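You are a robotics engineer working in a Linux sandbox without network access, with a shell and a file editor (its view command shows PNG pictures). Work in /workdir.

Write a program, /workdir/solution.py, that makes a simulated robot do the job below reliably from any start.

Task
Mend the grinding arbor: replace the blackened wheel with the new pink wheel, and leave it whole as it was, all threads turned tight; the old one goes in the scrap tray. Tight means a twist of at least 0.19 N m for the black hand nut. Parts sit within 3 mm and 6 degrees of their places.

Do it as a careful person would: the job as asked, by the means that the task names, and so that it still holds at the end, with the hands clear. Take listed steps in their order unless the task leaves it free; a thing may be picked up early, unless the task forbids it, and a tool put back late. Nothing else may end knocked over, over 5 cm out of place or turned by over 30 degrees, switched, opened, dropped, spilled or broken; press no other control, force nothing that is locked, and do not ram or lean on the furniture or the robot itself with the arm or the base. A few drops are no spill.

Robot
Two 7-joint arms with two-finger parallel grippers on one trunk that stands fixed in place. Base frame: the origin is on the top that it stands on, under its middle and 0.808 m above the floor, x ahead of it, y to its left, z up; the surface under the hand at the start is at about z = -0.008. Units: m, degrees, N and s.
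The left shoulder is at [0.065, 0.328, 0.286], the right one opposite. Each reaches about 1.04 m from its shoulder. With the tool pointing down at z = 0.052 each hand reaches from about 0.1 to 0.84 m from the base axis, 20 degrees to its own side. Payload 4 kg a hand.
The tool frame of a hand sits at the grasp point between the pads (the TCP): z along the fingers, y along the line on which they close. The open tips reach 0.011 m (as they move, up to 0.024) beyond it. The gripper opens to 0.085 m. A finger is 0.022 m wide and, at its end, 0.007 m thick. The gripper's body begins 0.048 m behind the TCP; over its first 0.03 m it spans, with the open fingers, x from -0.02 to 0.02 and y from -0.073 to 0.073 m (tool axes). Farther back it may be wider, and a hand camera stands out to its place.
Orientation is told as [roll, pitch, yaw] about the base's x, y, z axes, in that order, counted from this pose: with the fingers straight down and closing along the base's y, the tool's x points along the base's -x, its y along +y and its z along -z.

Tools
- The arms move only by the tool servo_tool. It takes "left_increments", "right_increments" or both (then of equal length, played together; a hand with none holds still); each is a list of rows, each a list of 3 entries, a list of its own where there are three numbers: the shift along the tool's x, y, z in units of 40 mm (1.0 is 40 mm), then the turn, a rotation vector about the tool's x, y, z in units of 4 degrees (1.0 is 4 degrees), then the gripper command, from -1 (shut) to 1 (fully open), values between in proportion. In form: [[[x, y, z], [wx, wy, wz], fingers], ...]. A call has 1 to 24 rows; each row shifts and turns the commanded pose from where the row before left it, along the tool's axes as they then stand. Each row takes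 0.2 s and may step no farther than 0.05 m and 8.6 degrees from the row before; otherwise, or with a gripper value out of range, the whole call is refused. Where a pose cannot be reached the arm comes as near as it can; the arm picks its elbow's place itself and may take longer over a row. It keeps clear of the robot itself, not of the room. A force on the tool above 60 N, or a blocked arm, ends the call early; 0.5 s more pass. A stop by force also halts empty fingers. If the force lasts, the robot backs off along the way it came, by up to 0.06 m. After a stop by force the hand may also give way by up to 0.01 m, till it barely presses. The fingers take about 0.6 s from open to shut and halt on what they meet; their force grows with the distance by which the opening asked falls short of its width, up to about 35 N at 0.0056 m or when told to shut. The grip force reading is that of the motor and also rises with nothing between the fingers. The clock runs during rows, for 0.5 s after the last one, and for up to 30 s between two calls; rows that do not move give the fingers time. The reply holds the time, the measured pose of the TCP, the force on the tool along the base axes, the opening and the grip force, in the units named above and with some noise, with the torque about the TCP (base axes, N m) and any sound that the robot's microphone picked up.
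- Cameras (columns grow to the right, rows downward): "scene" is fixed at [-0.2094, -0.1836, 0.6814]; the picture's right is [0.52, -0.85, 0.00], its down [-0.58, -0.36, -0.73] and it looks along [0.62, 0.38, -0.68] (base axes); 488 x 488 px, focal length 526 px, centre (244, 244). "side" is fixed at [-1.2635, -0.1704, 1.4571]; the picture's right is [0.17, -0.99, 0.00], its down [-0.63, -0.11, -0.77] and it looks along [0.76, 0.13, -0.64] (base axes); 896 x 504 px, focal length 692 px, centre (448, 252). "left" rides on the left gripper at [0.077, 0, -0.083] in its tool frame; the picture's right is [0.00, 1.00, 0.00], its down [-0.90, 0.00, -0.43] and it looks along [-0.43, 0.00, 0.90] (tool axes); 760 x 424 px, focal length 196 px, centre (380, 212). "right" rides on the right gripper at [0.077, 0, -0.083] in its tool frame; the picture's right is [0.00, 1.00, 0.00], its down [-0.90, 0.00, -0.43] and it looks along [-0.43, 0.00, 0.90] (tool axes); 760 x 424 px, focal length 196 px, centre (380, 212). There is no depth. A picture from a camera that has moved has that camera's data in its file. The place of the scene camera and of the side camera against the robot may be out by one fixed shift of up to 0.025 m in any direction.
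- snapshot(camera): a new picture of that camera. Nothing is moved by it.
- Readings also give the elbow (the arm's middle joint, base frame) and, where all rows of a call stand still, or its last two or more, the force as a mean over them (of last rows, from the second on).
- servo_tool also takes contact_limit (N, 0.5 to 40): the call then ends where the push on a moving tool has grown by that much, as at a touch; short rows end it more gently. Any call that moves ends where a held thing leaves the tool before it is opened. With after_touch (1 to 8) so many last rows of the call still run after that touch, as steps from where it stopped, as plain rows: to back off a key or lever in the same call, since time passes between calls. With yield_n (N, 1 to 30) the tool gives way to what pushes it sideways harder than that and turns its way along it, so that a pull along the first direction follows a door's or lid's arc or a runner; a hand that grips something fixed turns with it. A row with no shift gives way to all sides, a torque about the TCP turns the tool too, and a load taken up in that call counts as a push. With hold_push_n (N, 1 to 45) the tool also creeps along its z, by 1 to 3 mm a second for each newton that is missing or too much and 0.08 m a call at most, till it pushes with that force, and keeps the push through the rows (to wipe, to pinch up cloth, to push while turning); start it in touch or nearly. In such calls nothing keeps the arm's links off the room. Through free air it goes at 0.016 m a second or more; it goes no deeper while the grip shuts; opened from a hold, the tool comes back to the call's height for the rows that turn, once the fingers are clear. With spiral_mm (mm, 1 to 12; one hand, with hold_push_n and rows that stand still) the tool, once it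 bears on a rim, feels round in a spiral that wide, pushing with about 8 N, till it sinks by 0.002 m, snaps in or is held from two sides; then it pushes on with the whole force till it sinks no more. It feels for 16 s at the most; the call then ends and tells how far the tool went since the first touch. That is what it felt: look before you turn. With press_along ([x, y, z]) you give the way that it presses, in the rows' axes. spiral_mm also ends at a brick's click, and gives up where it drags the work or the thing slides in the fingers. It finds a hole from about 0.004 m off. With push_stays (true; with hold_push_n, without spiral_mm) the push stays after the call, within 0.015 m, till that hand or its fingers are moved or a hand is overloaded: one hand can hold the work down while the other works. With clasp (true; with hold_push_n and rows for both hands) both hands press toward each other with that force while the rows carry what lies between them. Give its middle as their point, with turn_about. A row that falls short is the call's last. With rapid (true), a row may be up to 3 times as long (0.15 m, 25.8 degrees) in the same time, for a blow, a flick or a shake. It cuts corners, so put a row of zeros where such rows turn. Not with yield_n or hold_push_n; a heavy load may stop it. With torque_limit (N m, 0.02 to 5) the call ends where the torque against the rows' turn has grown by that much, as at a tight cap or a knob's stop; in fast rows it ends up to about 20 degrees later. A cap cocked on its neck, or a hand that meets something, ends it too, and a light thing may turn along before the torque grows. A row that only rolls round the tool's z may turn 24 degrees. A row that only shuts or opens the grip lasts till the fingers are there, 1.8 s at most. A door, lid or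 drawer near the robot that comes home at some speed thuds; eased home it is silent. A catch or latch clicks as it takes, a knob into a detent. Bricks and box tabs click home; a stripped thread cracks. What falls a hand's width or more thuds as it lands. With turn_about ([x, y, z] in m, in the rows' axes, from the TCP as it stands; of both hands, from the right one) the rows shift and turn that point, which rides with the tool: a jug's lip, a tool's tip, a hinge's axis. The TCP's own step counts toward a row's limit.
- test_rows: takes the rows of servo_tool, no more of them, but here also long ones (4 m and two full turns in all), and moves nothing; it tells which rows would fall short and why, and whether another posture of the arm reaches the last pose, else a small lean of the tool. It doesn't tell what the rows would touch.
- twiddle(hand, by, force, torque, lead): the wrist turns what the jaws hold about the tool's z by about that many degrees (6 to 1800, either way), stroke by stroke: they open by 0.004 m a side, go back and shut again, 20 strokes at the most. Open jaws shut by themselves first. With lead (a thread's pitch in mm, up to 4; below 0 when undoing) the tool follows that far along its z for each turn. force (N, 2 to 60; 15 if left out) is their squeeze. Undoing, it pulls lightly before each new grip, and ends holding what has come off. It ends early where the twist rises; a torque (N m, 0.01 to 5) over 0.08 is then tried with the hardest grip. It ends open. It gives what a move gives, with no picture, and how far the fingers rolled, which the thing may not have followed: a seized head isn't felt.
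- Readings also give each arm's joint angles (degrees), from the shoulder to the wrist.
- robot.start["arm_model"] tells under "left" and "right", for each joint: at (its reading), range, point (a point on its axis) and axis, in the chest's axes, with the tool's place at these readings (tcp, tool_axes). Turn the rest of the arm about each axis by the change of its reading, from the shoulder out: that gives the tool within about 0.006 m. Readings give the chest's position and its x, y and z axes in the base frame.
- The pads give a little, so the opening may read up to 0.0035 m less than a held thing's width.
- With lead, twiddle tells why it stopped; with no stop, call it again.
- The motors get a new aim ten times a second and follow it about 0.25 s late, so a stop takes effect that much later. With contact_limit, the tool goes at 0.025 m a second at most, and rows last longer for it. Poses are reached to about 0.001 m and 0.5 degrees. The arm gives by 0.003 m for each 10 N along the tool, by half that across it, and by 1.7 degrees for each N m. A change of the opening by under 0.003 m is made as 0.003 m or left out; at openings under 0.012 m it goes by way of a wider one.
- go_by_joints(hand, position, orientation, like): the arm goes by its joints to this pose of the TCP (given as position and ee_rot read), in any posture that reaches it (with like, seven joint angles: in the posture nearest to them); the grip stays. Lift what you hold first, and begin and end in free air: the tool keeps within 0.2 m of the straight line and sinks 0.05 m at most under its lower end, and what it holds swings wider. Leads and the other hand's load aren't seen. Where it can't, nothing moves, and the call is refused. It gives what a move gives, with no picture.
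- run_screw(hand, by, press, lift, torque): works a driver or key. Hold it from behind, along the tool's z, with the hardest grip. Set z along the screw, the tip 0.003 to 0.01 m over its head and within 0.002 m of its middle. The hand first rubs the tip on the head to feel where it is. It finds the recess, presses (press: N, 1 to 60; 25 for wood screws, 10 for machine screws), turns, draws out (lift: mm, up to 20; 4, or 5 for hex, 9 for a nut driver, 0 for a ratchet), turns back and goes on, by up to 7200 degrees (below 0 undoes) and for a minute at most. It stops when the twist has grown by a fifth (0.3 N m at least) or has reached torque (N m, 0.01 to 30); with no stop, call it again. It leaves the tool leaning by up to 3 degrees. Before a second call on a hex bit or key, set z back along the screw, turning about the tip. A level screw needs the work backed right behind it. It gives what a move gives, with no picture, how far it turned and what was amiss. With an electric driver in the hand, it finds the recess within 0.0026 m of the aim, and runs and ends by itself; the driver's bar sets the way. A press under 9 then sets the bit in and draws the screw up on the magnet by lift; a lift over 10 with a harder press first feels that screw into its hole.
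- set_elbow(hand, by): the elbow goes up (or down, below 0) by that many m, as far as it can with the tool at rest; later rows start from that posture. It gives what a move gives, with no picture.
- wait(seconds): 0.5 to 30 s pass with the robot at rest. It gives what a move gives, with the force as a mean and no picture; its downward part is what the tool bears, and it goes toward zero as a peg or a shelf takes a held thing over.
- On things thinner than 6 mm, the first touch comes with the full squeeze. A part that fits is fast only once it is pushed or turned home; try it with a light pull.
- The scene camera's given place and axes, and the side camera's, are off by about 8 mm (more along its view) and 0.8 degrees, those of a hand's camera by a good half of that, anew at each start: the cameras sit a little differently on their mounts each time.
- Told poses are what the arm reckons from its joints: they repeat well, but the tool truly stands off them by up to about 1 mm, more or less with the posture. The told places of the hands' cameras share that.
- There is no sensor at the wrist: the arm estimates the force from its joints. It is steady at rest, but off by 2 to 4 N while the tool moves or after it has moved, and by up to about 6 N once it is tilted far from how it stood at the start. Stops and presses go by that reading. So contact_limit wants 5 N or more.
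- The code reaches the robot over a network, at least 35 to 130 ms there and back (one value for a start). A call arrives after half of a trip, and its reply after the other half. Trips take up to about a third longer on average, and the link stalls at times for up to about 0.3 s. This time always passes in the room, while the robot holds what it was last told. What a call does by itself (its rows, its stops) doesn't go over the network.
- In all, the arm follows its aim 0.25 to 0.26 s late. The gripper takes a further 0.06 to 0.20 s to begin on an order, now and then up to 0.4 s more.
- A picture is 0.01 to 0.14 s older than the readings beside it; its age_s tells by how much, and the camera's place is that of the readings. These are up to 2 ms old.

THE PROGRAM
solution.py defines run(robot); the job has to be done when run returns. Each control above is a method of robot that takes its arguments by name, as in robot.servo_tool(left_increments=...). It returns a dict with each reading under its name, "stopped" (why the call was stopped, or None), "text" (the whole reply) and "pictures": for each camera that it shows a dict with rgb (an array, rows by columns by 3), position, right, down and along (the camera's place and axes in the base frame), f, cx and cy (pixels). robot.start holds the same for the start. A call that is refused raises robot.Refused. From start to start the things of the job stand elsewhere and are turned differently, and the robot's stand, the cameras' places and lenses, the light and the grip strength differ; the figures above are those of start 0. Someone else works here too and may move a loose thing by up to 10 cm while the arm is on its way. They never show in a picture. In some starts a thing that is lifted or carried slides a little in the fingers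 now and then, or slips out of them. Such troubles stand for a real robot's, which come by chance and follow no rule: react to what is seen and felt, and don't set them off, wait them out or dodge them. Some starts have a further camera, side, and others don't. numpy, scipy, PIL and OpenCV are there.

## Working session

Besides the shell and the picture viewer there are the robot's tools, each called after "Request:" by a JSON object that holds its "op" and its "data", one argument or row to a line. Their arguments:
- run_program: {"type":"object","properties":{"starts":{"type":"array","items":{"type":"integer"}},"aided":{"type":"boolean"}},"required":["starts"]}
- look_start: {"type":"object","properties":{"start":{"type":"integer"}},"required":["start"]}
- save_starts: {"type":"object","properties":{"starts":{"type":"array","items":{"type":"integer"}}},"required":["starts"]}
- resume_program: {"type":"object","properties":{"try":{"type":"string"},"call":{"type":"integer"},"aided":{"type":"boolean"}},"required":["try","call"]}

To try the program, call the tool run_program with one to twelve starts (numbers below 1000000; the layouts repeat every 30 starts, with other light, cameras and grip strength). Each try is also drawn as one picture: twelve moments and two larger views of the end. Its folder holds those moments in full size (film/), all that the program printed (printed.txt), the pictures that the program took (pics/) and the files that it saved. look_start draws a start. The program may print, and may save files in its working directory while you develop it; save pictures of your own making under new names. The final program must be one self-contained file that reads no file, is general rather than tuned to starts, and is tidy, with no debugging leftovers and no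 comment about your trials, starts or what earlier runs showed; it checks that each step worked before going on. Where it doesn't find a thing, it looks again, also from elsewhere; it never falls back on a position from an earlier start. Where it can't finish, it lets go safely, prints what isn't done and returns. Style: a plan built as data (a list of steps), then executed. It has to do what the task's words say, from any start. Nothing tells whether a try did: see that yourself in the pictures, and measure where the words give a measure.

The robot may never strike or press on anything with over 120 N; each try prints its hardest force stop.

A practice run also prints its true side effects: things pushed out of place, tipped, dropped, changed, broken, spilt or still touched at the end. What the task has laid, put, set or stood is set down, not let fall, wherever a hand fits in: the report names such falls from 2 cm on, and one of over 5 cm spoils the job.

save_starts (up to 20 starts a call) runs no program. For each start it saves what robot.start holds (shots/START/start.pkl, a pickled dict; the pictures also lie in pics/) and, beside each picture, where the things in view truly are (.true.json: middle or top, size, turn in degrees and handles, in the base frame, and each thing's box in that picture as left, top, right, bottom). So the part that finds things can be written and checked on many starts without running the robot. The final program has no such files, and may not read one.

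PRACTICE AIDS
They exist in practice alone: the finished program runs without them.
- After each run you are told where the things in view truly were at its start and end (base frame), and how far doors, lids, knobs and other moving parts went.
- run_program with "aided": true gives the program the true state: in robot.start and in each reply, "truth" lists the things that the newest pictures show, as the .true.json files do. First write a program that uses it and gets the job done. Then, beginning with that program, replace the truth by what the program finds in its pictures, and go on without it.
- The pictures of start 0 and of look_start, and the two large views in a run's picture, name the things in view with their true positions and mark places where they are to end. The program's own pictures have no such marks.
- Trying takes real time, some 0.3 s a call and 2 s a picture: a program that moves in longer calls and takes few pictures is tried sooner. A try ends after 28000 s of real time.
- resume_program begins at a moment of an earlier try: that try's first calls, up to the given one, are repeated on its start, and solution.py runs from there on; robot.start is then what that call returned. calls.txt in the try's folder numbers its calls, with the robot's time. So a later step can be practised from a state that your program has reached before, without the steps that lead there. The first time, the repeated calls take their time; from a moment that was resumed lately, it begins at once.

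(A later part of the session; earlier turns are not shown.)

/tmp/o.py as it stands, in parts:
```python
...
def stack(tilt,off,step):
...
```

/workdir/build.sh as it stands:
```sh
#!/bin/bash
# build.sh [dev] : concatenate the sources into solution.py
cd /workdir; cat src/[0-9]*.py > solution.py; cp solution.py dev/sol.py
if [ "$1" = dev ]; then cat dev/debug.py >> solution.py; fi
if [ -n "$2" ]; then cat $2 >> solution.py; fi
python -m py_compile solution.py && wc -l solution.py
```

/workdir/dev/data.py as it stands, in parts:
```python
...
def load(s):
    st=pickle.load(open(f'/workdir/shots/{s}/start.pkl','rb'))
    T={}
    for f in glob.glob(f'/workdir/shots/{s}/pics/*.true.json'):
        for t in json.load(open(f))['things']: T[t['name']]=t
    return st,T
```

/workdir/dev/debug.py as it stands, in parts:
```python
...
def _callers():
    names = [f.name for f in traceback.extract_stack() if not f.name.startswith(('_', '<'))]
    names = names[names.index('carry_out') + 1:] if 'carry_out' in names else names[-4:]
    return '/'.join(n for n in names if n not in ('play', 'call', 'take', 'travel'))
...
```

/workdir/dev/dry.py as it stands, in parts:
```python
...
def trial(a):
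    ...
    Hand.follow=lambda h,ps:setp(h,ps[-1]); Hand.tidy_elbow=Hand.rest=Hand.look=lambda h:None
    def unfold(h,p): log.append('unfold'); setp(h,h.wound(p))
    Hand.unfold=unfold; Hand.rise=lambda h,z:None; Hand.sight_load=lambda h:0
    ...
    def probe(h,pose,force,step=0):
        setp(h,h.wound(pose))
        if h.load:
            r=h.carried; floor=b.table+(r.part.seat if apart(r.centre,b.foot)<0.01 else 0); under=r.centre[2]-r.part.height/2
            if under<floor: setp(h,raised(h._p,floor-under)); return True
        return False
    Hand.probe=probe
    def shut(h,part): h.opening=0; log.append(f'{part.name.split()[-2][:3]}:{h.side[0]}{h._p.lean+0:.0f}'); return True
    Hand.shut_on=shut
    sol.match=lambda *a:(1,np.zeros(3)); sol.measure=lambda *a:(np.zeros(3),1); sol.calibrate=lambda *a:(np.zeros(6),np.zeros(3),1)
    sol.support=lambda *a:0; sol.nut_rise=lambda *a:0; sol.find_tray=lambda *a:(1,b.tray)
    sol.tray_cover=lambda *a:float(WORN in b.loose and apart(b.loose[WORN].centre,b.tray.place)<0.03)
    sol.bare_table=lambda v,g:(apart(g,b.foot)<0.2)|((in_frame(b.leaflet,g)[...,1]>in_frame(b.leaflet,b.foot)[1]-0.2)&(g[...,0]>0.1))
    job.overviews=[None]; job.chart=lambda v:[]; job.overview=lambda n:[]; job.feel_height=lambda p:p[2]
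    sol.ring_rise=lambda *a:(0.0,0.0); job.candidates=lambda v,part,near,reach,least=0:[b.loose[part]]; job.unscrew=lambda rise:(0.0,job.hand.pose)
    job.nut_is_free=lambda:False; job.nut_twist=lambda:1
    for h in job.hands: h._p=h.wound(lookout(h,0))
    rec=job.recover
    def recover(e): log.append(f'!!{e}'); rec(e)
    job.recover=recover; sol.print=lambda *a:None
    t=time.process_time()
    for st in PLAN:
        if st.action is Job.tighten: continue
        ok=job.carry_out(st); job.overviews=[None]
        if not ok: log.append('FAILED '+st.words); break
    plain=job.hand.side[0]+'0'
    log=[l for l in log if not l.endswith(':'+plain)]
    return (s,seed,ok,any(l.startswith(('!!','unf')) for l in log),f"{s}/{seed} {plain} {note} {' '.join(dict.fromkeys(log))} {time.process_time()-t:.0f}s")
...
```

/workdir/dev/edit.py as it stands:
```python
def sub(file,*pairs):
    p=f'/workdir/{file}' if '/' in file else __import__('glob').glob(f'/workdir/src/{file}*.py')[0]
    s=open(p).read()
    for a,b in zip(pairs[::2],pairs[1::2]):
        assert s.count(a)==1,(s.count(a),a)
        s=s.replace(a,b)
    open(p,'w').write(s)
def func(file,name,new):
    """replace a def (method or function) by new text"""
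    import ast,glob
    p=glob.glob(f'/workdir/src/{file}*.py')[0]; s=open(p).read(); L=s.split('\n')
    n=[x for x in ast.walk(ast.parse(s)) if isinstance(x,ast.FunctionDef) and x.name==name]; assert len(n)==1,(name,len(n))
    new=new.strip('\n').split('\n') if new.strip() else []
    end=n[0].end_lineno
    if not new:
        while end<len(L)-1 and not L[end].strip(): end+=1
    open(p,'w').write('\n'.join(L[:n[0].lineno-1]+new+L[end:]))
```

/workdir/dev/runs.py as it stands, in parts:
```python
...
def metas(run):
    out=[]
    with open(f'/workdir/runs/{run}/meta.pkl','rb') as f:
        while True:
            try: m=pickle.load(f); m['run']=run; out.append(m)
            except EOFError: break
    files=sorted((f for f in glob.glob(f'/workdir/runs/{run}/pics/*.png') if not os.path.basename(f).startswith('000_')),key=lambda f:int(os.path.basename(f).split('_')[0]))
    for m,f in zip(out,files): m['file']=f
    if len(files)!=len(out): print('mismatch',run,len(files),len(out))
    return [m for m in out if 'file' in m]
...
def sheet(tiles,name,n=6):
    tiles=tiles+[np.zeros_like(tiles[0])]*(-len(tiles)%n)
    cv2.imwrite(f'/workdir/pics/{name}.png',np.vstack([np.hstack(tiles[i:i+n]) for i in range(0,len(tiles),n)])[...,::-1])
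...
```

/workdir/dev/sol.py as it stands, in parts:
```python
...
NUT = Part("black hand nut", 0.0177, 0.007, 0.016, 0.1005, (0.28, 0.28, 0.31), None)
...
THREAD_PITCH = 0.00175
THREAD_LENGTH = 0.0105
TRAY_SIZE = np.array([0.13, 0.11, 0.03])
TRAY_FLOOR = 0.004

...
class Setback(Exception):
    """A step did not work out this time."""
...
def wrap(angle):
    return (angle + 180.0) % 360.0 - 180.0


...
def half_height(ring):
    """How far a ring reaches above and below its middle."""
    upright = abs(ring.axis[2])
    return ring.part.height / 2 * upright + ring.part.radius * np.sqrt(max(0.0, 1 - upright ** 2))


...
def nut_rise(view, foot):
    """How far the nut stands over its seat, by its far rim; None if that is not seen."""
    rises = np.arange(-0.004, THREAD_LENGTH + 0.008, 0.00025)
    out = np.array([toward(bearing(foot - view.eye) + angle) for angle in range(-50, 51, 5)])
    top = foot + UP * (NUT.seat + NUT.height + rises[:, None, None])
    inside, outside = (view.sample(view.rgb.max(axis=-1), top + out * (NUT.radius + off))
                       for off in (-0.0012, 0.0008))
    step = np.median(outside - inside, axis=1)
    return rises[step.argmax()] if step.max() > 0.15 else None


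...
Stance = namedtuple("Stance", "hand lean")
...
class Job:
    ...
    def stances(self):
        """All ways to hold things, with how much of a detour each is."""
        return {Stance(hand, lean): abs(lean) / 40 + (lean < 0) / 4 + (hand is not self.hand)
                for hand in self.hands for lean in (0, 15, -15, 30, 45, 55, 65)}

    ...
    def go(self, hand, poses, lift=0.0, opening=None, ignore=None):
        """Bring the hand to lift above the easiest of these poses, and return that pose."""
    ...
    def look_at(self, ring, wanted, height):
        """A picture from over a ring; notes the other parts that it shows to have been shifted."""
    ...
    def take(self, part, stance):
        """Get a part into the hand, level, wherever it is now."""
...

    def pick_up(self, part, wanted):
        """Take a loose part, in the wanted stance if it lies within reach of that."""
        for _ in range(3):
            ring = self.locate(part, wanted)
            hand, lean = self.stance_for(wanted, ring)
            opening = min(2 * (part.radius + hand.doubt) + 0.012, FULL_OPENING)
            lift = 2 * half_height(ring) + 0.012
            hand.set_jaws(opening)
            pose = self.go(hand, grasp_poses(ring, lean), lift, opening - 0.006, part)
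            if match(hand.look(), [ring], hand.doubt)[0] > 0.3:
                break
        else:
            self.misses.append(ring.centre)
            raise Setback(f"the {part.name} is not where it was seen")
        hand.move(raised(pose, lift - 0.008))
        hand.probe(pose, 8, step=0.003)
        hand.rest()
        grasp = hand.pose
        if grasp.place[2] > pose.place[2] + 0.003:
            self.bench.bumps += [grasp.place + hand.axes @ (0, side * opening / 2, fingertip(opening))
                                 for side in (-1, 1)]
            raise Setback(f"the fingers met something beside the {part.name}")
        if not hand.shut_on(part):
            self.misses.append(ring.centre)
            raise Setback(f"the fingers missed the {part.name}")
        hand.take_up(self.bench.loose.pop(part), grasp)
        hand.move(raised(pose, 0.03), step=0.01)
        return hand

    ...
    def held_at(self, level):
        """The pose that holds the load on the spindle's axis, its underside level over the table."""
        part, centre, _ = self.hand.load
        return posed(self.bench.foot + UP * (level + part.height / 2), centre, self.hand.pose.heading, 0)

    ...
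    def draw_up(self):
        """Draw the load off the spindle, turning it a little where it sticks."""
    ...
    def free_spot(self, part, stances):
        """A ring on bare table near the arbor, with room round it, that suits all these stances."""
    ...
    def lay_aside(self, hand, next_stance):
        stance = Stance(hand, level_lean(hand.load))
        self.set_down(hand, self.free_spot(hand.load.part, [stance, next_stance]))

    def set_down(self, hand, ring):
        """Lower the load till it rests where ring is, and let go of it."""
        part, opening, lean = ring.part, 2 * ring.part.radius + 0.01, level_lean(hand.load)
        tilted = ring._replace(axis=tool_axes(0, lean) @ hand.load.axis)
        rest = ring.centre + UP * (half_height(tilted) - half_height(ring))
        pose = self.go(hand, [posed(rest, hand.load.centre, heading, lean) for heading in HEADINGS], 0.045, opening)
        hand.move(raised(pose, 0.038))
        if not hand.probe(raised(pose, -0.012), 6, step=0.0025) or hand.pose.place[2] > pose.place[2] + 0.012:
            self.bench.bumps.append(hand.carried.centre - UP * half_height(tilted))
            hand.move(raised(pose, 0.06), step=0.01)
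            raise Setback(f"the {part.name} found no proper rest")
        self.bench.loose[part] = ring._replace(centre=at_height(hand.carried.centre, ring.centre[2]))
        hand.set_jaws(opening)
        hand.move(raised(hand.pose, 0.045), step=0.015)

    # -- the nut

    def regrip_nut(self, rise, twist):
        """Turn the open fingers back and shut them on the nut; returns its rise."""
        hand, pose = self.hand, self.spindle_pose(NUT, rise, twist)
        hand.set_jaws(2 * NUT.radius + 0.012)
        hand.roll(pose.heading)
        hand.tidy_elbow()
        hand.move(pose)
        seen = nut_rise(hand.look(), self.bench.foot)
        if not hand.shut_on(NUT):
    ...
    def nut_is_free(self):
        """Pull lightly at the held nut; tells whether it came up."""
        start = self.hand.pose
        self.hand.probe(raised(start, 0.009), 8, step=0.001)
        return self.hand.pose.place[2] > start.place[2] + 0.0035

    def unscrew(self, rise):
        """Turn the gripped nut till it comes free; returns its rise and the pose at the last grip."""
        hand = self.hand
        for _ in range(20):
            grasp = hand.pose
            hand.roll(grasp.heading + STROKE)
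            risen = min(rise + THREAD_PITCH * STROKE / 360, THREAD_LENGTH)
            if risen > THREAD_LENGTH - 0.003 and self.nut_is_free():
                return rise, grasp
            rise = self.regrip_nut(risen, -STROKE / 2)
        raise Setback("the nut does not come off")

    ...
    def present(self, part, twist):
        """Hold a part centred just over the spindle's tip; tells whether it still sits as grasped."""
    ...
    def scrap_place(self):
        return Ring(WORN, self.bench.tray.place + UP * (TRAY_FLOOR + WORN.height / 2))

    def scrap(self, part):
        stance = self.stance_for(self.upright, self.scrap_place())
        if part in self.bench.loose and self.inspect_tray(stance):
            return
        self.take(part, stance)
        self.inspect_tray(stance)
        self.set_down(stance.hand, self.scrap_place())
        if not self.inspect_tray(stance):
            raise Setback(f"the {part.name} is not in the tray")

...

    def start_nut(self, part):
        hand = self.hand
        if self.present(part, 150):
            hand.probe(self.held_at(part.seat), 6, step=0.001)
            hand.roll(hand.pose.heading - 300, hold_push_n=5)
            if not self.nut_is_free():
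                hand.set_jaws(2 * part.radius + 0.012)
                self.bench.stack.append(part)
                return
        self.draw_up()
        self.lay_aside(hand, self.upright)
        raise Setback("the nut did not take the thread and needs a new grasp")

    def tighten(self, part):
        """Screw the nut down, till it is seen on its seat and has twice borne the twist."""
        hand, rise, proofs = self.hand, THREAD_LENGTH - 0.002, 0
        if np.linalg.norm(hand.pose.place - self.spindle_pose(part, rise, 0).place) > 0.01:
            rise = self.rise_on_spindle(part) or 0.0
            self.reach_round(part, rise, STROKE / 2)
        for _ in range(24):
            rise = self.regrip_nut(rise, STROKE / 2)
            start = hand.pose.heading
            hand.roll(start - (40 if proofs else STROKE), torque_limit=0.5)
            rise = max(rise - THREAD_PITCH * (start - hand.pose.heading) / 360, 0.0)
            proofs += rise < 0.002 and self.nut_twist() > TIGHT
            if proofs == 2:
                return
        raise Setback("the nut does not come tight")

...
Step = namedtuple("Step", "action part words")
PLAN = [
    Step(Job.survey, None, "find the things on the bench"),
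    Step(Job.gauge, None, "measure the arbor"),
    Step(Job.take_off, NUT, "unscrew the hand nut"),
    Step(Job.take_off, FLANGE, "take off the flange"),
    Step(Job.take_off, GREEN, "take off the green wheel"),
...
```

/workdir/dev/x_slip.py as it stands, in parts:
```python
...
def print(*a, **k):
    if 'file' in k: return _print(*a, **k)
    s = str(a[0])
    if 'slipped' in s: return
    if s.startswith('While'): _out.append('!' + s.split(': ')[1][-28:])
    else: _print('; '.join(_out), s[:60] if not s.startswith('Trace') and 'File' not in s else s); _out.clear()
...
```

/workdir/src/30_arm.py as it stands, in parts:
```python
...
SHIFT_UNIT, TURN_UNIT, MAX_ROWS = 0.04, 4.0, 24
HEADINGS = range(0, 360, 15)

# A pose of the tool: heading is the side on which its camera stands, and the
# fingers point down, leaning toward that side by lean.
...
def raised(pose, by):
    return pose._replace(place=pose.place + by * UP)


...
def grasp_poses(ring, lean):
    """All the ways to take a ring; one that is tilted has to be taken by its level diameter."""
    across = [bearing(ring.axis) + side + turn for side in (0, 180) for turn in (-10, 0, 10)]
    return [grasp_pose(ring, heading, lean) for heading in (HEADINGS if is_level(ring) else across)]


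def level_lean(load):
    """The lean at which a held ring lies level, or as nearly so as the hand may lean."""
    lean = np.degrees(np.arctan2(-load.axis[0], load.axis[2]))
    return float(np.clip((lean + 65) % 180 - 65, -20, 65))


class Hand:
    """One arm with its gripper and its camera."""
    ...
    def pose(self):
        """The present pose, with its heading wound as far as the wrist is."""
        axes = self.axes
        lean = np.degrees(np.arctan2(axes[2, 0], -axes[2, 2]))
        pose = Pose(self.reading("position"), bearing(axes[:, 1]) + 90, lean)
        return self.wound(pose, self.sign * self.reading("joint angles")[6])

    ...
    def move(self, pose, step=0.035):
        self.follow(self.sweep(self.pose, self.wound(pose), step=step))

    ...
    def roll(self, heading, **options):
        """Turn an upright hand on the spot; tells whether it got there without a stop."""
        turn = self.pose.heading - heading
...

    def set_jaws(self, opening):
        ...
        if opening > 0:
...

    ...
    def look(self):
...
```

```bash
cd /workdir/dev; python - <<'E'
from edit import *
sub('00','''THREAD_LENGTH = 0.0105
''','''THREAD_LENGTH = 0.0105
COLLAR = 0.004              # the height of the narrow collar on the nut's underside
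''')
sub('30','''HEADINGS = range(0, 360, 15)
''','''HEADINGS = range(0, 360, 15)
LEAST_LEAN, MOST_LEAN = -20, 65
''','''    return float(np.clip((lean + 65) % 180 - 65, -20, 65))''','''    return float(np.clip((lean + 65) % 180 - 65, LEAST_LEAN, MOST_LEAN))''')
sub('50','''(0, 15, -15, 30, 45, 55, 65)}''','''(0, 15, -15, 30, 45, 55, MOST_LEAN)}''',
'''    def pick_up(self, part, wanted):
        """Take a loose part, in the wanted stance if it lies within reach of that."""''','''    def pick_up(self, part, wanted, suits=lambda pose: True):
        """Take a loose part, in the wanted stance if it lies within reach of that."""''',
'''self.go(hand, grasp_poses(ring, lean), lift,''','''self.go(hand, list(filter(suits, grasp_poses(ring, lean))), lift,''',
'''        self.set_down(hand, self.free_spot(hand.load.part, [stance, next_stance]))

    def set_down(self, hand, ring):''','''        self.set_down(stance, self.free_spot(hand.load.part, [stance, next_stance]))

    def set_down(self, stance, ring):''',
'''        part, opening, lean = ring.part, 2 * ring.part.radius + 0.01, level_lean(hand.load)
''','''        (hand, lean), part, opening = stance, ring.part, 2 * ring.part.radius + 0.01
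''',
'''        self.set_down(stance.hand, self.scrap_place())''','''        self.set_down(stance, self.scrap_place())''',
'''        hand.move(raised(hand.pose, 0.045), step=0.015)

''','''        hand.move(raised(hand.pose, 0.045), step=0.015)

    def turn_over(self, part):
        """Lay a part down with its other face up: tip it on edge, then tip it on the same way."""
        hand, tipping = self.hand, Stance(self.hand, MOST_LEAN)
        self.take(part, Stance(hand, LEAST_LEAN))
        self.set_down(tipping, self.free_spot(part, [tipping, self.upright]))
        way = hand.pose.heading
        holder = self.pick_up(part, self.upright, lambda pose: abs(wrap(pose.heading - way)) < 90)
        self.lay_aside(holder, self.upright)

''',
'''            if risen > THREAD_LENGTH - 0.003 and''','''            if risen > THREAD_LENGTH - COLLAR - 0.001 and''',
'''proofs += rise < 0.002 and''','''proofs += rise < 0.003 and''')
func('50','start_nut','''
    def start_nut(self, part):
        """Screw the nut on by most of a turn, with its collar down."""
        hand = self.hand
        if not (self.present(part, 150) and self.catch_thread()):
            self.draw_up()
            self.lay_aside(hand, self.upright)
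            raise Setback("the nut did not take the thread and needs a new grasp")
        hand.set_jaws(2 * part.radius + 0.012)
        self.bench.stack.append(part)
        rise = nut_rise(hand.look(), self.bench.foot)
        if rise is not None and rise < THREAD_LENGTH - THREAD_PITCH - COLLAR / 2:
            self.turn_over(part)
            raise Setback("the nut was upside down and has been turned over")
''')
sub('50','''    def unscrew(self, rise):''','''    def catch_thread(self):
        """Lower the held nut and turn it with a light push; tells whether it has caught."""
        self.hand.probe(self.held_at(NUT.seat), 6, step=0.001)
        self.hand.roll(self.hand.pose.heading - 300, hold_push_n=5)
        return not self.nut_is_free()

    def unscrew(self, rise):''')
s=open('dry.py').read()
s=s.replace("sol.nut_rise=lambda *a:0;","sol.nut_rise=lambda *a:None;")
s=s.replace("under=r.centre[2]-r.part.height/2","under=r.centre[2]-half_height(r)")
s=s.replace("    for st in PLAN:\n","    for st in PLAN[:11]+[Step(Job.turn_over,NUT,'turn over'),Step(lambda j,p:(j.take(p,j.upright),j.set_down(Stance(j.hand,65),j.free_spot(p,[Stance(j.hand,65),j.upright]))),NUT,'tip')]*(1)+PLAN[11:]:\n")
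open('dry.py','w').write(s)
E
cat > x_flip.py <<'E'


# flip the nut first
_sn = Job.start_nut
_to = Job.turn_over
_out = []
def _t(job, part):
    _to(job, part)
    job.look_at(job.bench.loose[part], job.upright, 0.05)
    t = [t for t in job.robot.snapshot(camera=job.hand.side).get('truth') or [] if 'nut' in t['name']]
    print('turned', t and t[0]['tilt'])
Job.turn_over = _t
_nr = nut_rise
def nut_rise(*a):
    r = _nr(*a)
    if _callers().endswith(('start_nut/nut_rise', 'start_nut')): print('rise', r and round(r * 1000, 2))
    return r
PLAN[2:] = [Step(_t, NUT, 'flip')] + PLAN[-3:]
E
cd ..; ./build.sh dev dev/x_flip.py; python dev/dry.py "[0]" | tail -32
```

```text
1787 solution.pymultiprocessing.pool.RemoteTraceback: 
"""
Traceback (most recent call last):
  File "/workdir/dev/dry.py", line 50, in trial
    ok=job.carry_out(st); job.overviews=[None]
  File "/workdir/dev/sol.py", line 1656, in carry_out
    step.action(self, step.part)
    ~~~~~~~~~~~^^^^^^^^^^^^^^^^^
  File "/workdir/dev/sol.py", line 1591, in put_on
    if not (self.present(part, 0) and self.slide_down(part)):
            ~~~~~~~~~~~~^^^^^^^^^
  File "/workdir/dev/sol.py", line 1513, in present
    self.take(part, self.upright)
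    ~~~~~~~~~^^^^^^^^^^^^^^^^^^^^
  File "/workdir/dev/sol.py", line 1318, in take
    holder = self.lift_off(part) if part in self.bench.stack else self.pick_up(part, stance)
                                                                  ~~~~~~~~~~~~^^^^^^^^^^^^^^
  File "/workdir/dev/sol.py", line 1327, in pick_up
    ring = self.locate(part, wanted)
  File "/workdir/dev/sol.py", line 1281, in locate
    ring = self.examine(guess, wanted)
  File "/workdir/dev/sol.py", line 1268, in examine
    ring = self.recognise(self.look_at(guess, wanted, 0.05), guess)
                          ~~~~~~~~~~~~^^^^^^^^^^^^^^^^^^^^^
  File "/workdir/dev/sol.py", line 1244, in look_at
    view.shades[red_mask(view) > 0] = (0.8, 0.0, 0.0)       # the tray would outshine a part beside it
    ^^^^^^^^^^^
AttributeError: 'NoneType' object has no attribute 'shades'
"""

The above exception was the direct cause of the following exception:

Traceback (most recent call last):
  File "/workdir/dev/dry.py", line 56, in <module>
    seeds=eval(sys.argv[1]); R=Pool(2).map(trial,[(s,k) for k in seeds for s in range(30)],1)
                               ~~~~~~~~~~~^^^^^^^^^^^^^^^^^^^^^^^^^^^^^^^^^^^^^^^^^^^^^^^^^^^
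AttributeError: 'NoneType' object has no attribute 'shades'
```

```bash
cd /workdir; python - <<'E'
s=open('dev/dry.py').read()
s=s.replace("    def unfold(h,p):","    Hand.look=lambda h:type('V',(),dict(shades=np.zeros((1,1,3)))); sol.red_mask=lambda v:np.zeros((1,1))\n    def unfold(h,p):")
open('dev/dry.py','w').write(s)
E
python dev/dry.py "[0]" | tail -32
```

```text
19/0 l0 pink [0.17 0.32] tray [ 0.31 -0.18] unfold pin:r30 han:l-20 4s
30 of 30 ok; troubled 1
```

Request:
{"op": "run_program", "data": {
  "starts": [0,1,4,7,11,19,29,75],
  "aided": true
}}

```text
start 0: the program ran to its end; ended at 523 s after 329 calls; force stops 0; side effects: none; picture: runs/024_start0/film.png
truly, at the start (base frame, m): pink wheel middle [0.479, 0.352, 0.002], turned 48.0 degrees; thin green wheel middle [0.35, 0.151, 0.074], turned -133.0 degrees; steel flange middle [0.35, 0.151, 0.086], turned -133.0 degrees; black hand nut middle [0.35, 0.151, 0.101], turned -133.0 degrees; blackened wheel middle [0.35, 0.151, 0.044], turned -133.0 degrees; scrap top [0.219, -0.072, -0.004], turned -136.0 degrees; leaflet middle [0.496, -0.113, 0.125], turned -132.0 degrees; coarse blue wheel middle [0.577, 0.309, 0.0], turned -133.0 degrees; scrap tray middle [0.219, -0.072, 0.007], turned -136.0 degrees
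truly, at the end (base frame, m): 
turned 180
rise 6.75
The arbor is mended and the blackened wheel is in the scrap tray.
calls 329 real 398s cpu 10s

start 1: the program ran to its end; ended at 748 s after 451 calls; force stops 0; side effects: none; picture: runs/024_start1/film.png
truly, at the start (base frame, m): pink wheel middle [0.659, -0.081, 0.004], turned 62.0 degrees; thin green wheel middle [0.538, -0.055, 0.076], turned 171.0 degrees; steel flange middle [0.538, -0.055, 0.088], turned 171.0 degrees; black hand nut middle [0.538, -0.055, 0.103], turned 171.0 degrees; blackened wheel middle [0.538, -0.055, 0.046], turned 171.0 degrees; scrap top [0.255, 0.034, -0.002], turned -173.0 degrees; leaflet middle [0.489, -0.281, 0.127], turned 165.0 degrees; scrap tray middle [0.255, 0.034, 0.009], turned -173.0 degrees
truly, at the end (base frame, m): pink wheel middle [0.659, -0.081, 0.004], turned 62.0 degrees; thin green wheel middle [0.538, -0.055, 0.076], turned 171.0 degrees; steel flange middle [0.538, -0.055, 0.088], turned 171.0 degrees; black hand nut middle [0.538, -0.055, 0.103], turned -25.0 degrees; blackened wheel middle [0.538, -0.055, 0.046], turned 171.0 degrees; scrap top [0.255, 0.034, -0.002], turned -173.0 degrees; leaflet middle [0.489, -0.281, 0.127], turned 165.0 degrees
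turned []
rise 5.25
turned 0
While trying to start the hand nut on its thread: the nut was upside down and has been turned over.
rise 10.5
The arbor is mended and the blackened wheel is in the scrap tray.
calls 451 real 561s cpu 12s

start 4: the program ran to its end; ended at 636 s after 401 calls; force stops 0; side effects: none; picture: runs/024_start4/film.png
truly, at the start (base frame, m): pink wheel middle [0.201, 0.181, 0.001], turned 51.0 degrees; wide brass spacer middle [0.247, 0.091, 0.06], turned -75.0 degrees; thin green wheel middle [0.247, 0.091, 0.073], turned -75.0 degrees; steel flange middle [0.247, 0.091, 0.085], turned -75.0 degrees; black hand nut middle [0.247, 0.091, 0.1], turned -75.0 degrees; blackened wheel middle [0.247, 0.091, 0.043], turned -75.0 degrees; scrap top [0.242, -0.216, -0.005], turned -49.0 degrees; leaflet middle [0.537, 0.154, 0.124], turned -68.0 degrees; coarse blue wheel middle [0.233, 0.367, -0.001], turned -75.0 degrees; scrap tray middle [0.242, -0.216, 0.006], turned -49.0 degrees
truly, at the end (base frame, m): pink wheel middle [0.201, 0.181, 0.001], turned 51.0 degrees; wide brass spacer middle [0.247, 0.091, 0.06], turned -75.0 degrees; thin green wheel middle [0.247, 0.091, 0.073], turned -75.0 degrees; steel flange middle [0.247, 0.091, 0.085], turned -75.0 degrees; black hand nut middle [0.247, 0.091, 0.1], turned -60.0 degrees; blackened wheel middle [0.247, 0.091, 0.043], turned -75.0 degrees; scrap top [0.242, -0.216, -0.005], turned -49.0 degrees
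While trying to flip: the black hand nut slipped out of the fingers.
turned 0
While trying to start the hand nut on its thread: the black hand nut slipped out of the fingers.
rise 9.5
The arbor is mended and the blackened wheel is in the scrap tray.
calls 401 real 492s cpu 15s

start 7: the program ran to its end; ended at 672 s after 425 calls; force stops 0; side effects: none; picture: runs/024_start7/film.png
truly, at the start (base frame, m): pink wheel middle [0.525, 0.387, 0.004], turned 102.0 degrees; wide brass spacer middle [0.4, 0.378, 0.063], turned -129.0 degrees; thin green wheel middle [0.4, 0.378, 0.076], turned -129.0 degrees; steel flange middle [0.4, 0.378, 0.088], turned -129.0 degrees; black hand nut middle [0.4, 0.378, 0.102], turned -129.0 degrees; blackened wheel middle [0.4, 0.378, 0.046], turned -129.0 degrees; scrap top [0.213, 0.166, -0.002], turned -103.0 degrees; coarse blue wheel middle [0.616, 0.55, 0.002], turned -129.0 degrees; scrap tray middle [0.213, 0.166, 0.009], turned -103.0 degrees; leaflet middle [0.671, 0.183, 0.127], turned -116.0 degrees
truly, at the end (base frame, m): pink wheel middle [0.525, 0.387, 0.004], turned 102.0 degrees; wide brass spacer middle [0.4, 0.378, 0.063], turned -129.0 degrees; thin green wheel middle [0.4, 0.378, 0.076], turned -129.0 degrees; steel flange middle [0.4, 0.378, 0.088], turned -129.0 degrees; black hand nut middle [0.4, 0.378, 0.102], turned 66.0 degrees; blackened wheel middle [0.4, 0.378, 0.046], turned -129.0 degrees; scrap top [0.213, 0.166, -0.002], turned -103.0 degrees
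turned 180
rise 4.25
turned 0
While trying to start the hand nut on its thread: the nut was upside down and has been turned over.
rise 9.25
The arbor is mended and the blackened wheel is in the scrap tray.
calls 425 real 511s cpu 12s

start 11: the program ran to its end; ended at 684 s after 438 calls; force stops 0; side effects: none; picture: runs/024_start11/film.png
truly, at the start (base frame, m): pink wheel middle [0.353, -0.006, 0.006], turned 137.0 degrees; thin green wheel middle [0.513, -0.022, 0.078], turned 2.0 degrees; steel flange middle [0.513, -0.022, 0.09], turned 2.0 degrees; black hand nut middle [0.513, -0.022, 0.104], turned 2.0 degrees; blackened wheel middle [0.513, -0.022, 0.048], turned 2.0 degrees; scrap top [0.723, -0.024, 0.0], turned 42.0 degrees; leaflet middle [0.602, 0.191, 0.128], turned 0.0 degrees; coarse blue wheel middle [0.241, 0.029, 0.004], turned 2.0 degrees
truly, at the end (base frame, m): pink wheel middle [0.353, -0.006, 0.006], turned 137.0 degrees; wide brass spacer middle [0.513, -0.022, 0.065], turned 2.0 degrees; thin green wheel middle [0.513, -0.022, 0.078], turned 2.0 degrees; steel flange middle [0.513, -0.022, 0.09], turned 2.0 degrees; black hand nut middle [0.513, -0.022, 0.104], turned 71.0 degrees; blackened wheel middle [0.513, -0.022, 0.048], turned 2.0 degrees; scrap top [0.723, -0.024, 0.0], turned 42.0 degrees; leaflet middle [0.602, 0.191, 0.128], turned 0.0 degrees
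turned []
rise 4.0
turned 0
While trying to start the hand nut on its thread: the nut was upside down and has been turned over.
rise 8.5
The arbor is mended and the blackened wheel is in the scrap tray.
calls 438 real 516s cpu 12s

start 19: the program ran to its end; ended at 982 s after 586 calls; force stops 0; side effects: none; picture: runs/024_start19/film.png
truly, at the start (base frame, m): pink wheel middle [0.17, 0.319, 0.003], turned 51.0 degrees; wide brass spacer middle [0.237, 0.095, 0.062], turned -80.0 degrees; thin green wheel middle [0.237, 0.095, 0.075], turned -80.0 degrees; steel flange middle [0.237, 0.095, 0.087], turned -80.0 degrees; black hand nut middle [0.237, 0.095, 0.101], turned -80.0 degrees; blackened wheel middle [0.237, 0.095, 0.045], turned -80.0 degrees; scrap top [0.311, -0.181, -0.003], turned -105.0 degrees; leaflet middle [0.499, 0.264, 0.125], turned -76.0 degrees; scrap tray middle [0.311, -0.181, 0.008], turned -105.0 degrees; coarse blue wheel middle [0.25, 0.371, 0.001], turned -80.0 degrees
truly, at the end (base frame, m): pink wheel middle [0.17, 0.319, 0.003], turned 51.0 degrees; wide brass spacer middle [0.237, 0.095, 0.062], turned -80.0 degrees; thin green wheel middle [0.237, 0.095, 0.075], turned -80.0 degrees; steel flange middle [0.237, 0.095, 0.087], turned -80.0 degrees; black hand nut middle [0.237, 0.095, 0.101], turned 153.0 degrees; blackened wheel middle [0.237, 0.095, 0.045], turned -80.0 degrees; scrap top [0.311, -0.181, -0.003], turned -105.0 degrees
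turned []
rise 4.0
While trying to start the hand nut on its thread: the black hand nut slipped out of the fingers.
While trying to start the hand nut on its thread: the nut did not take the thread and needs a new grasp.
While trying to start the hand nut on its thread: the nut did not take the thread and needs a new grasp.
rise 4.25
turned 0
While trying to start the hand nut on its thread: the nut was upside down and has been turned over.
rise 9.25
The arbor is mended and the blackened wheel is in the scrap tray.
calls 586 real 727s cpu 16s

start 29: the program ran to its end; ended at 696 s after 439 calls; force stops 0; side effects: none; picture: runs/024_start29/film.png
truly, at the start (base frame, m): pink wheel middle [0.573, -0.071, 0.008], turned 51.0 degrees; wide brass spacer middle [0.546, 0.076, 0.067], turned 7.0 degrees; thin green wheel middle [0.546, 0.076, 0.08], turned 7.0 degrees; steel flange middle [0.546, 0.076, 0.092], turned 7.0 degrees; black hand nut middle [0.546, 0.076, 0.107], turned 7.0 degrees; blackened wheel middle [0.546, 0.076, 0.05], turned 7.0 degrees; scrap top [0.801, 0.006, 0.002], turned 21.0 degrees; leaflet middle [0.511, 0.306, 0.131], turned 14.0 degrees; coarse blue wheel middle [0.271, 0.102, 0.006], turned 7.0 degrees
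truly, at the end (base frame, m): pink wheel middle [0.573, -0.071, 0.008], turned 51.0 degrees; wide brass spacer middle [0.546, 0.076, 0.067], turned 7.0 degrees; thin green wheel middle [0.546, 0.076, 0.08], turned 7.0 degrees; steel flange middle [0.546, 0.076, 0.092], turned 7.0 degrees; black hand nut middle [0.546, 0.076, 0.107], turned 49.0 degrees; blackened wheel middle [0.546, 0.076, 0.05], turned 7.0 degrees; scrap top [0.801, 0.006, 0.002], turned 21.0 degrees; leaflet middle [0.511, 0.306, 0.131], turned 14.0 degrees
turned 180
rise 5.0
turned 0
While trying to start the hand nut on its thread: the nut was upside down and has been turned over.
rise 10.0
The arbor is mended and the blackened wheel is in the scrap tray.
calls 439 real 542s cpu 12s

start 75: the program ran to its end; ended at 751 s after 451 calls; force stops 0; side effects: none; picture: runs/024_start75/film.png
truly, at the start (base frame, m): pink wheel middle [0.798, 0.119, 0.009], turned 77.0 degrees; thin green wheel middle [0.57, -0.027, 0.081], turned 177.0 degrees; steel flange middle [0.57, -0.027, 0.093], turned 177.0 degrees; black hand nut middle [0.57, -0.027, 0.107], turned 177.0 degrees; blackened wheel middle [0.57, -0.027, 0.051], turned 177.0 degrees; scrap top [0.272, 0.069, 0.003], turned 177.0 degrees; leaflet middle [0.663, -0.343, 0.131], turned 162.0 degrees; scrap tray middle [0.272, 0.069, 0.014], turned 177.0 degrees
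truly, at the end (base frame, m): pink wheel middle [0.798, 0.119, 0.009], turned 77.0 degrees; thin green wheel middle [0.57, -0.027, 0.081], turned 177.0 degrees; steel flange middle [0.57, -0.027, 0.093], turned 177.0 degrees; black hand nut middle [0.57, -0.027, 0.107], turned -153.0 degrees; blackened wheel middle [0.57, -0.027, 0.051], turned 177.0 degrees; scrap top [0.272, 0.069, 0.003], turned 177.0 degrees; leaflet middle [0.663, -0.343, 0.131], turned 162.0 degrees
turned 180
rise 5.5
While trying to start the hand nut on its thread: the black hand nut found no proper rest.
rise 10.25
The arbor is mended and the blackened wheel is in the scrap tray.
calls 451 real 571s cpu 14s
```

```bash
cd /workdir; for r in runs/024_*; do echo "${r:9} $(grep '> nut_rise\|=====' $r/log.txt | awk '{printf "%s ",$1=="=====" ? "|" : $3}')"; done; for r in runs/01[56]_*; do echo "${r:5} $(grep '> nut_rise' $r/log.txt | head -3| awk '{printf "%s ",$3}') -> $(sed -n '/===== turn the hand nut tight/,$p' $r/log.txt | grep "> nut_rise" | head -1 | awk '{print $3}')"; done | paste - - - ; grep -B7 -A1 "SETBACK" runs/024_start75/log.txt | cut -c1-170; grep -B9 "did not take" runs/024_start19/log.txt | head -30 | cut -c1-150
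```

```text
start0 | | | 1.0 2.75 4.5 5.5 6.75 7.5 8.75 10.0 11.5 | 6.75 | 5.25 4.0 3.25 1.75 0.25 -1.0 -1.5 -3.0 -3.25 | 
start1 | | | 0.25 1.75 3.0 4.25 5.75 6.25 7.5 9.0 10.25 | 5.25 5.25 5.75 10.5 | 9.5 8.0 7.25 5.75 4.75 3.5 2.5 1.5 -0.25 0.0 | 
start11 | | | -0.25 1.0 2.0 3.5 4.5 6.0 6.75 8.5 9.25 10.25 | 4.0 3.75 5.0 8.5 | 9.0 8.25 7.25 5.75 4.75 3.0 2.5 1.25 0.25 | 
start19 | | | 0.25 1.5 2.5 3.75 5.0 6.25 7.25 8.75 9.5 | 4.0 4.25 5.25 4.25 4.25 5.5 9.25 | 9.0 8.0 7.0 5.75 4.5 3.5 2.25 0.75 0.5 | 
start29 | | | 0.5 2.0 3.5 4.75 6.0 6.75 8.25 9.25 10.25 11.25 | 5.0 5.0 6.25 10.0 | 10.0 8.75 7.5 6.5 5.25 4.0 2.75 1.5 1.0 | 
start4 | | | 0.25 1.75 3.0 4.0 5.0 5.75 7.5 8.75 9.75 | 9.5 | 9.25 8.0 7.25 5.75 4.75 3.75 2.5 0.75 0.5 -0.25 | 
start7 | | | -0.25 1.5 2.5 3.75 5.0 6.25 7.25 8.75 9.5 | 4.25 4.25 5.5 9.25 | 9.25 7.75 6.5 5.5 4.25 3.5 2.5 0.75 -0.5 | 
start75 | | | 0.75 2.5 3.25 4.75 6.0 7.0 8.25 9.0 10.75 11.5 | 5.5 5.0 6.25 10.25 | 10.75 9.75 8.5 7.25 6.0 4.5 4.25 2.5 1.25 | 
015_start33 0.0 0.5 1.25  -> 9.25	015_start34 0.0 0.5 1.75  -> 9.5	015_start35 -0.5 0.25 1.5  -> 8.75
015_start36 0.0 0.25 1.5  -> 9.5	015_start37 -0.75 0.0 1.5  -> 8.75	015_start38 -0.5 0.25 1.5  -> 9.25
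015_start39 0.5 1.25 2.0  -> 	015_start41 0.25 0.5 1.5  -> 9.25	015_start43 0.25 0.25 1.75  -> 9.5
015_start49 0.0 0.0 1.5  -> 	015_start56 0.75 0.5 1.25  -> 9.25	015_start59 0.0 1.0 1.75  -> 9.25
016_start69 -0.25 0.75 2.25  -> 9.0	016_start70 -0.5 1.5 2.75  -> 9.5	016_start72 0.25 1.75 2.5  -> 9.5
016_start74 0.5 2.0 3.0  -> 9.75	016_start75 1.0 2.5 4.0  -> 11.25	016_start76 0.75 2.25 3.25  -> 10.0
016_start77 0.25 0.75 2.25  -> 9.25	016_start79 0.5 1.25 2.5  -> 9.5	016_start81 0.75 1.5 2.5  -> 9.5
016_start82 0.0 1.5 2.75  -> 9.5	016_start83 -0.5 1.75 3.0  -> 9.0	016_start84 0.0 1.0 3.0  -> 10.0
> sight_load 4.25
323 522s r start_nut/turn_over/pick_up/move/follow [-118.5 -56. 63.5] [0.1 0.2 129.6] F [-0.6 -0.8 -2.1] Tz -0.10 w 36.3 g 42 [54 42 33 103 -31 45 -55]
325 530s r start_nut/turn_over/lay_aside/set_down/go/follow [-133.7 -56.2 65.7] [0.6 64.8 165.6] F [-1. -1. -3.9] Tz 0.07 w 36.3 g 42 [36 76 -51 124 107 115 -175]
326 531s r start_nut/turn_over/lay_aside/set_down/go/tidy_elbow [-133.6 -56.1 66. ] [0.5 64.8 165.5] F [-1.1 -0.8 -3.7] Tz 0.03 w 36.3 g 42 [36 76 -51 124 107 115 -175] r
327 531s r start_nut/turn_over/lay_aside/set_down/move/follow [-134.1 -56.8 59.7] [-0.2 65.2 164.9] F [0.8 0.8 -3.3] Tz -0.16 w 36.3 g 41 [35 78 -52 124 108 117 -176]
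328 535s r start_nut/turn_over/lay_aside/set_down/probe [-132.4 -55.5 26.1] [0.6 64.8 165.5] F [-0.3 -0.4 -4. ] Tz 0.01 w 36.3 g 42 [35 83 -50 122 112 118 -175] right han
329 537s r start_nut/turn_over/lay_aside/set_down/move/follow [-133.3 -56.4 81.3] [0.7 64.8 165.7] F [1. 0.5 -4.8] Tz -0.29 w 36.3 g 41 [37 71 -49 125 104 111 -175]
!!!!! SETBACK the black hand nut found no proper rest
330 540s r recover/probe [-132.8 -56.4 121.4] [-0.2 64.5 164.9] F [0.5 -0.4 -4.6] Tz -0.02 w 36.3 g 41 [42 59 -42 126 98 99 -173]
305 507s l start_nut/present/load_has_slid/sight_load/look/rest [0.3 0.5 158.3] [0.1 0. -83.3] F [-0.2 -0.8 -0.7] Tz 0.02 w 35.2 g 42 [70 12 20 128 -6
306 SNAP left start_nut/present/load_has_slid/sight_load/look
> sight_load 9.5
307 508s l start_nut/draw_up/probe [0.2 0.3 160.2] [0.1 -0.1 -83.3] F [0.1 -0.1 -3.1] Tz -0.02 w 35.2 g 42 [70 12 20 127 -6 42 -143]
309 513s l start_nut/lay_aside/set_down/go/follow [-60.2 -120.2 70.1] [0.1 -0.9 -164.7] F [1.7 0.6 -2.1] Tz 0.05 w 35.2 g 42 [70 31 -1 119 0 30 -86]
310 514s l start_nut/lay_aside/set_down/move/follow [-59.8 -120.5 63.4] [-0.1 -0.4 -165.1] F [-0.3 -0.3 -2.9] Tz 0.07 w 35.2 g 42 [70 32 -1 119 0 29 -
311 517s l start_nut/lay_aside/set_down/probe [-60.1 -120.4 29.5] [-0.1 -0.4 -165.2] F [-1.3 -0.4 1. ] Tz 0.03 w 35.2 g 41 [71 37 -1 120 0 23 -86] TOU
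312 519s l start_nut/lay_aside/set_down/set_jaws [-60.1 -120.4 29.5] [-0.1 -0.4 -165.2] F [-1.1 -0.4 1. ] Tz 0.04 w 45.2 g 0 [71 37 -1 120 0 23 -86]
313 520s l start_nut/lay_aside/set_down/move/follow [-59.7 -120.6 75. ] [0.1 -0.4 -165.1] F [-1.5 -0.7 -1.5] Tz -0.07 w 45.2 g 0 [71 31 0 119 0 30 -86
!!!!! SETBACK the nut did not take the thread and needs a new grasp
--
335 548s l start_nut/present/load_has_slid/sight_load/look/rest [0.3 0.1 157.8] [0.1 -0.3 -83.3] F [0.4 -1.8 -0.5] Tz 0.09 w 35.2 g 42 [68 12 18 128 -
336 SNAP left start_nut/present/load_has_slid/sight_load/look
> sight_load 7.5
337 549s l start_nut/draw_up/probe [0.4 -0.3 159.5] [-0.2 0.1 -83.3] F [-0.8 -0.1 -1.1] Tz 0.03 w 35.2 g 42 [68 12 18 127 -6 42 -143]
339 554s l start_nut/lay_aside/set_down/go/follow [-61. -120. 69.7] [0.1 0.2 -164.8] F [-0.1 -1.4 -1.9] Tz 0.01 w 35.2 g 42 [70 31 -2 119 2 29 -89]
340 555s l start_nut/lay_aside/set_down/move/follow [-60.1 -119.6 62.4] [0.1 0.2 -164.8] F [-1.8 -0.6 -1.6] Tz 0.02 w 35.2 g 42 [70 32 -2 119 2 28 -89
341 559s l start_nut/lay_aside/set_down/probe [-60.2 -120. 27. ] [0. 0.1 -165.1] F [1.2 -1.6 -2.7] Tz 0.00 w 35.2 g 42 [71 38 -1 120 2 22 -89] TOUCH
342 560s l start_nut/lay_aside/set_down/set_jaws [-60.3 -120. 27. ] [0. 0.1 -165.1] F [1. -2. -3.5] Tz -0.01 w 45.2 g 0 [71 38 -1 120 2 22 -89]
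343 561s l start_nut/lay_aside/set_down/move/follow [-60.2 -120. 72.4] [0. 0.1 -165.1] F [-0.4 -3. -1.2] Tz -0.06 w 45.2 g 0 [70 31 -2 119 2 30 -88]
!!!!! SETBACK the nut did not take the thread and needs a new grasp
```

```bash
cd /workdir/dev; python - <<'E'
from edit import *
sub('00','COLLAR = 0.004 ','COLLAR = 0.005 ')
sub('50','''        rise = nut_rise(hand.look(), self.bench.foot)
        if rise is not None and rise < THREAD_LENGTH - THREAD_PITCH - COLLAR / 2:''','''        # With the collar up, the nut's rim stands that much lower.
        rise = nut_rise(hand.look(), self.bench.foot)
        if rise is not None and rise < THREAD_LENGTH - COLLAR + 0.0018:''')
sub('20','np.arange(-0.004, THREAD_LENGTH + 0.008, 0.00025)','np.arange(-COLLAR, THREAD_LENGTH + 0.008, 0.00025)')
E
python - <<'E'
from runs import *
run='023_start115'
fs=sorted(glob.glob(f'/workdir/runs/{run}/pics/*.png'),key=lambda f:int(os.path.basename(f).split('_')[0]))[-19:-10]
ims=[]
for f in fs:
    im=np.ascontiguousarray(np.array(Image.open(f).convert('RGB'))[40:320,190:570]); cv2.putText(im,os.path.basename(f),(2,14),0,0.5,(255,0,0),1); ims.append(im)
sheet(ims,'miss115',3)
E
```

```text
(no output)
```

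View /workdir/pics/miss115.png

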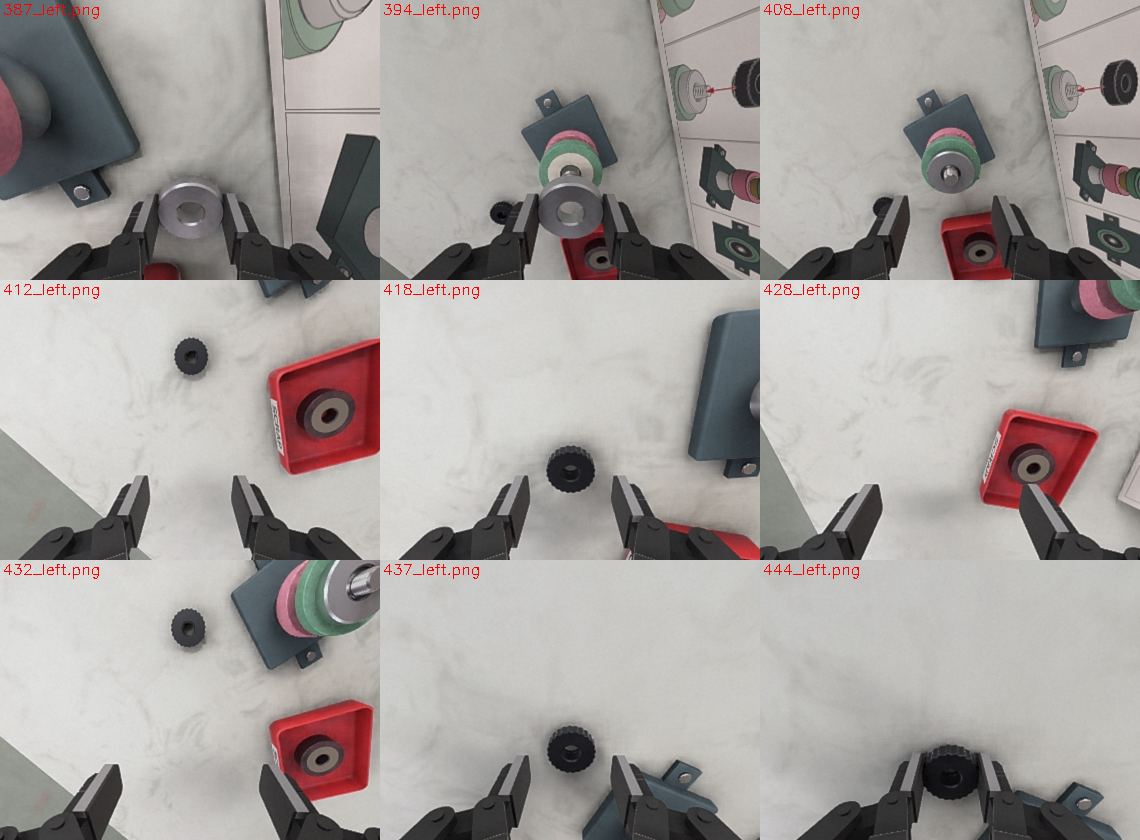

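```bash
cd /workdir; ./build.sh dev dev/x_flip.py
```

```text
1788 solution.py
```

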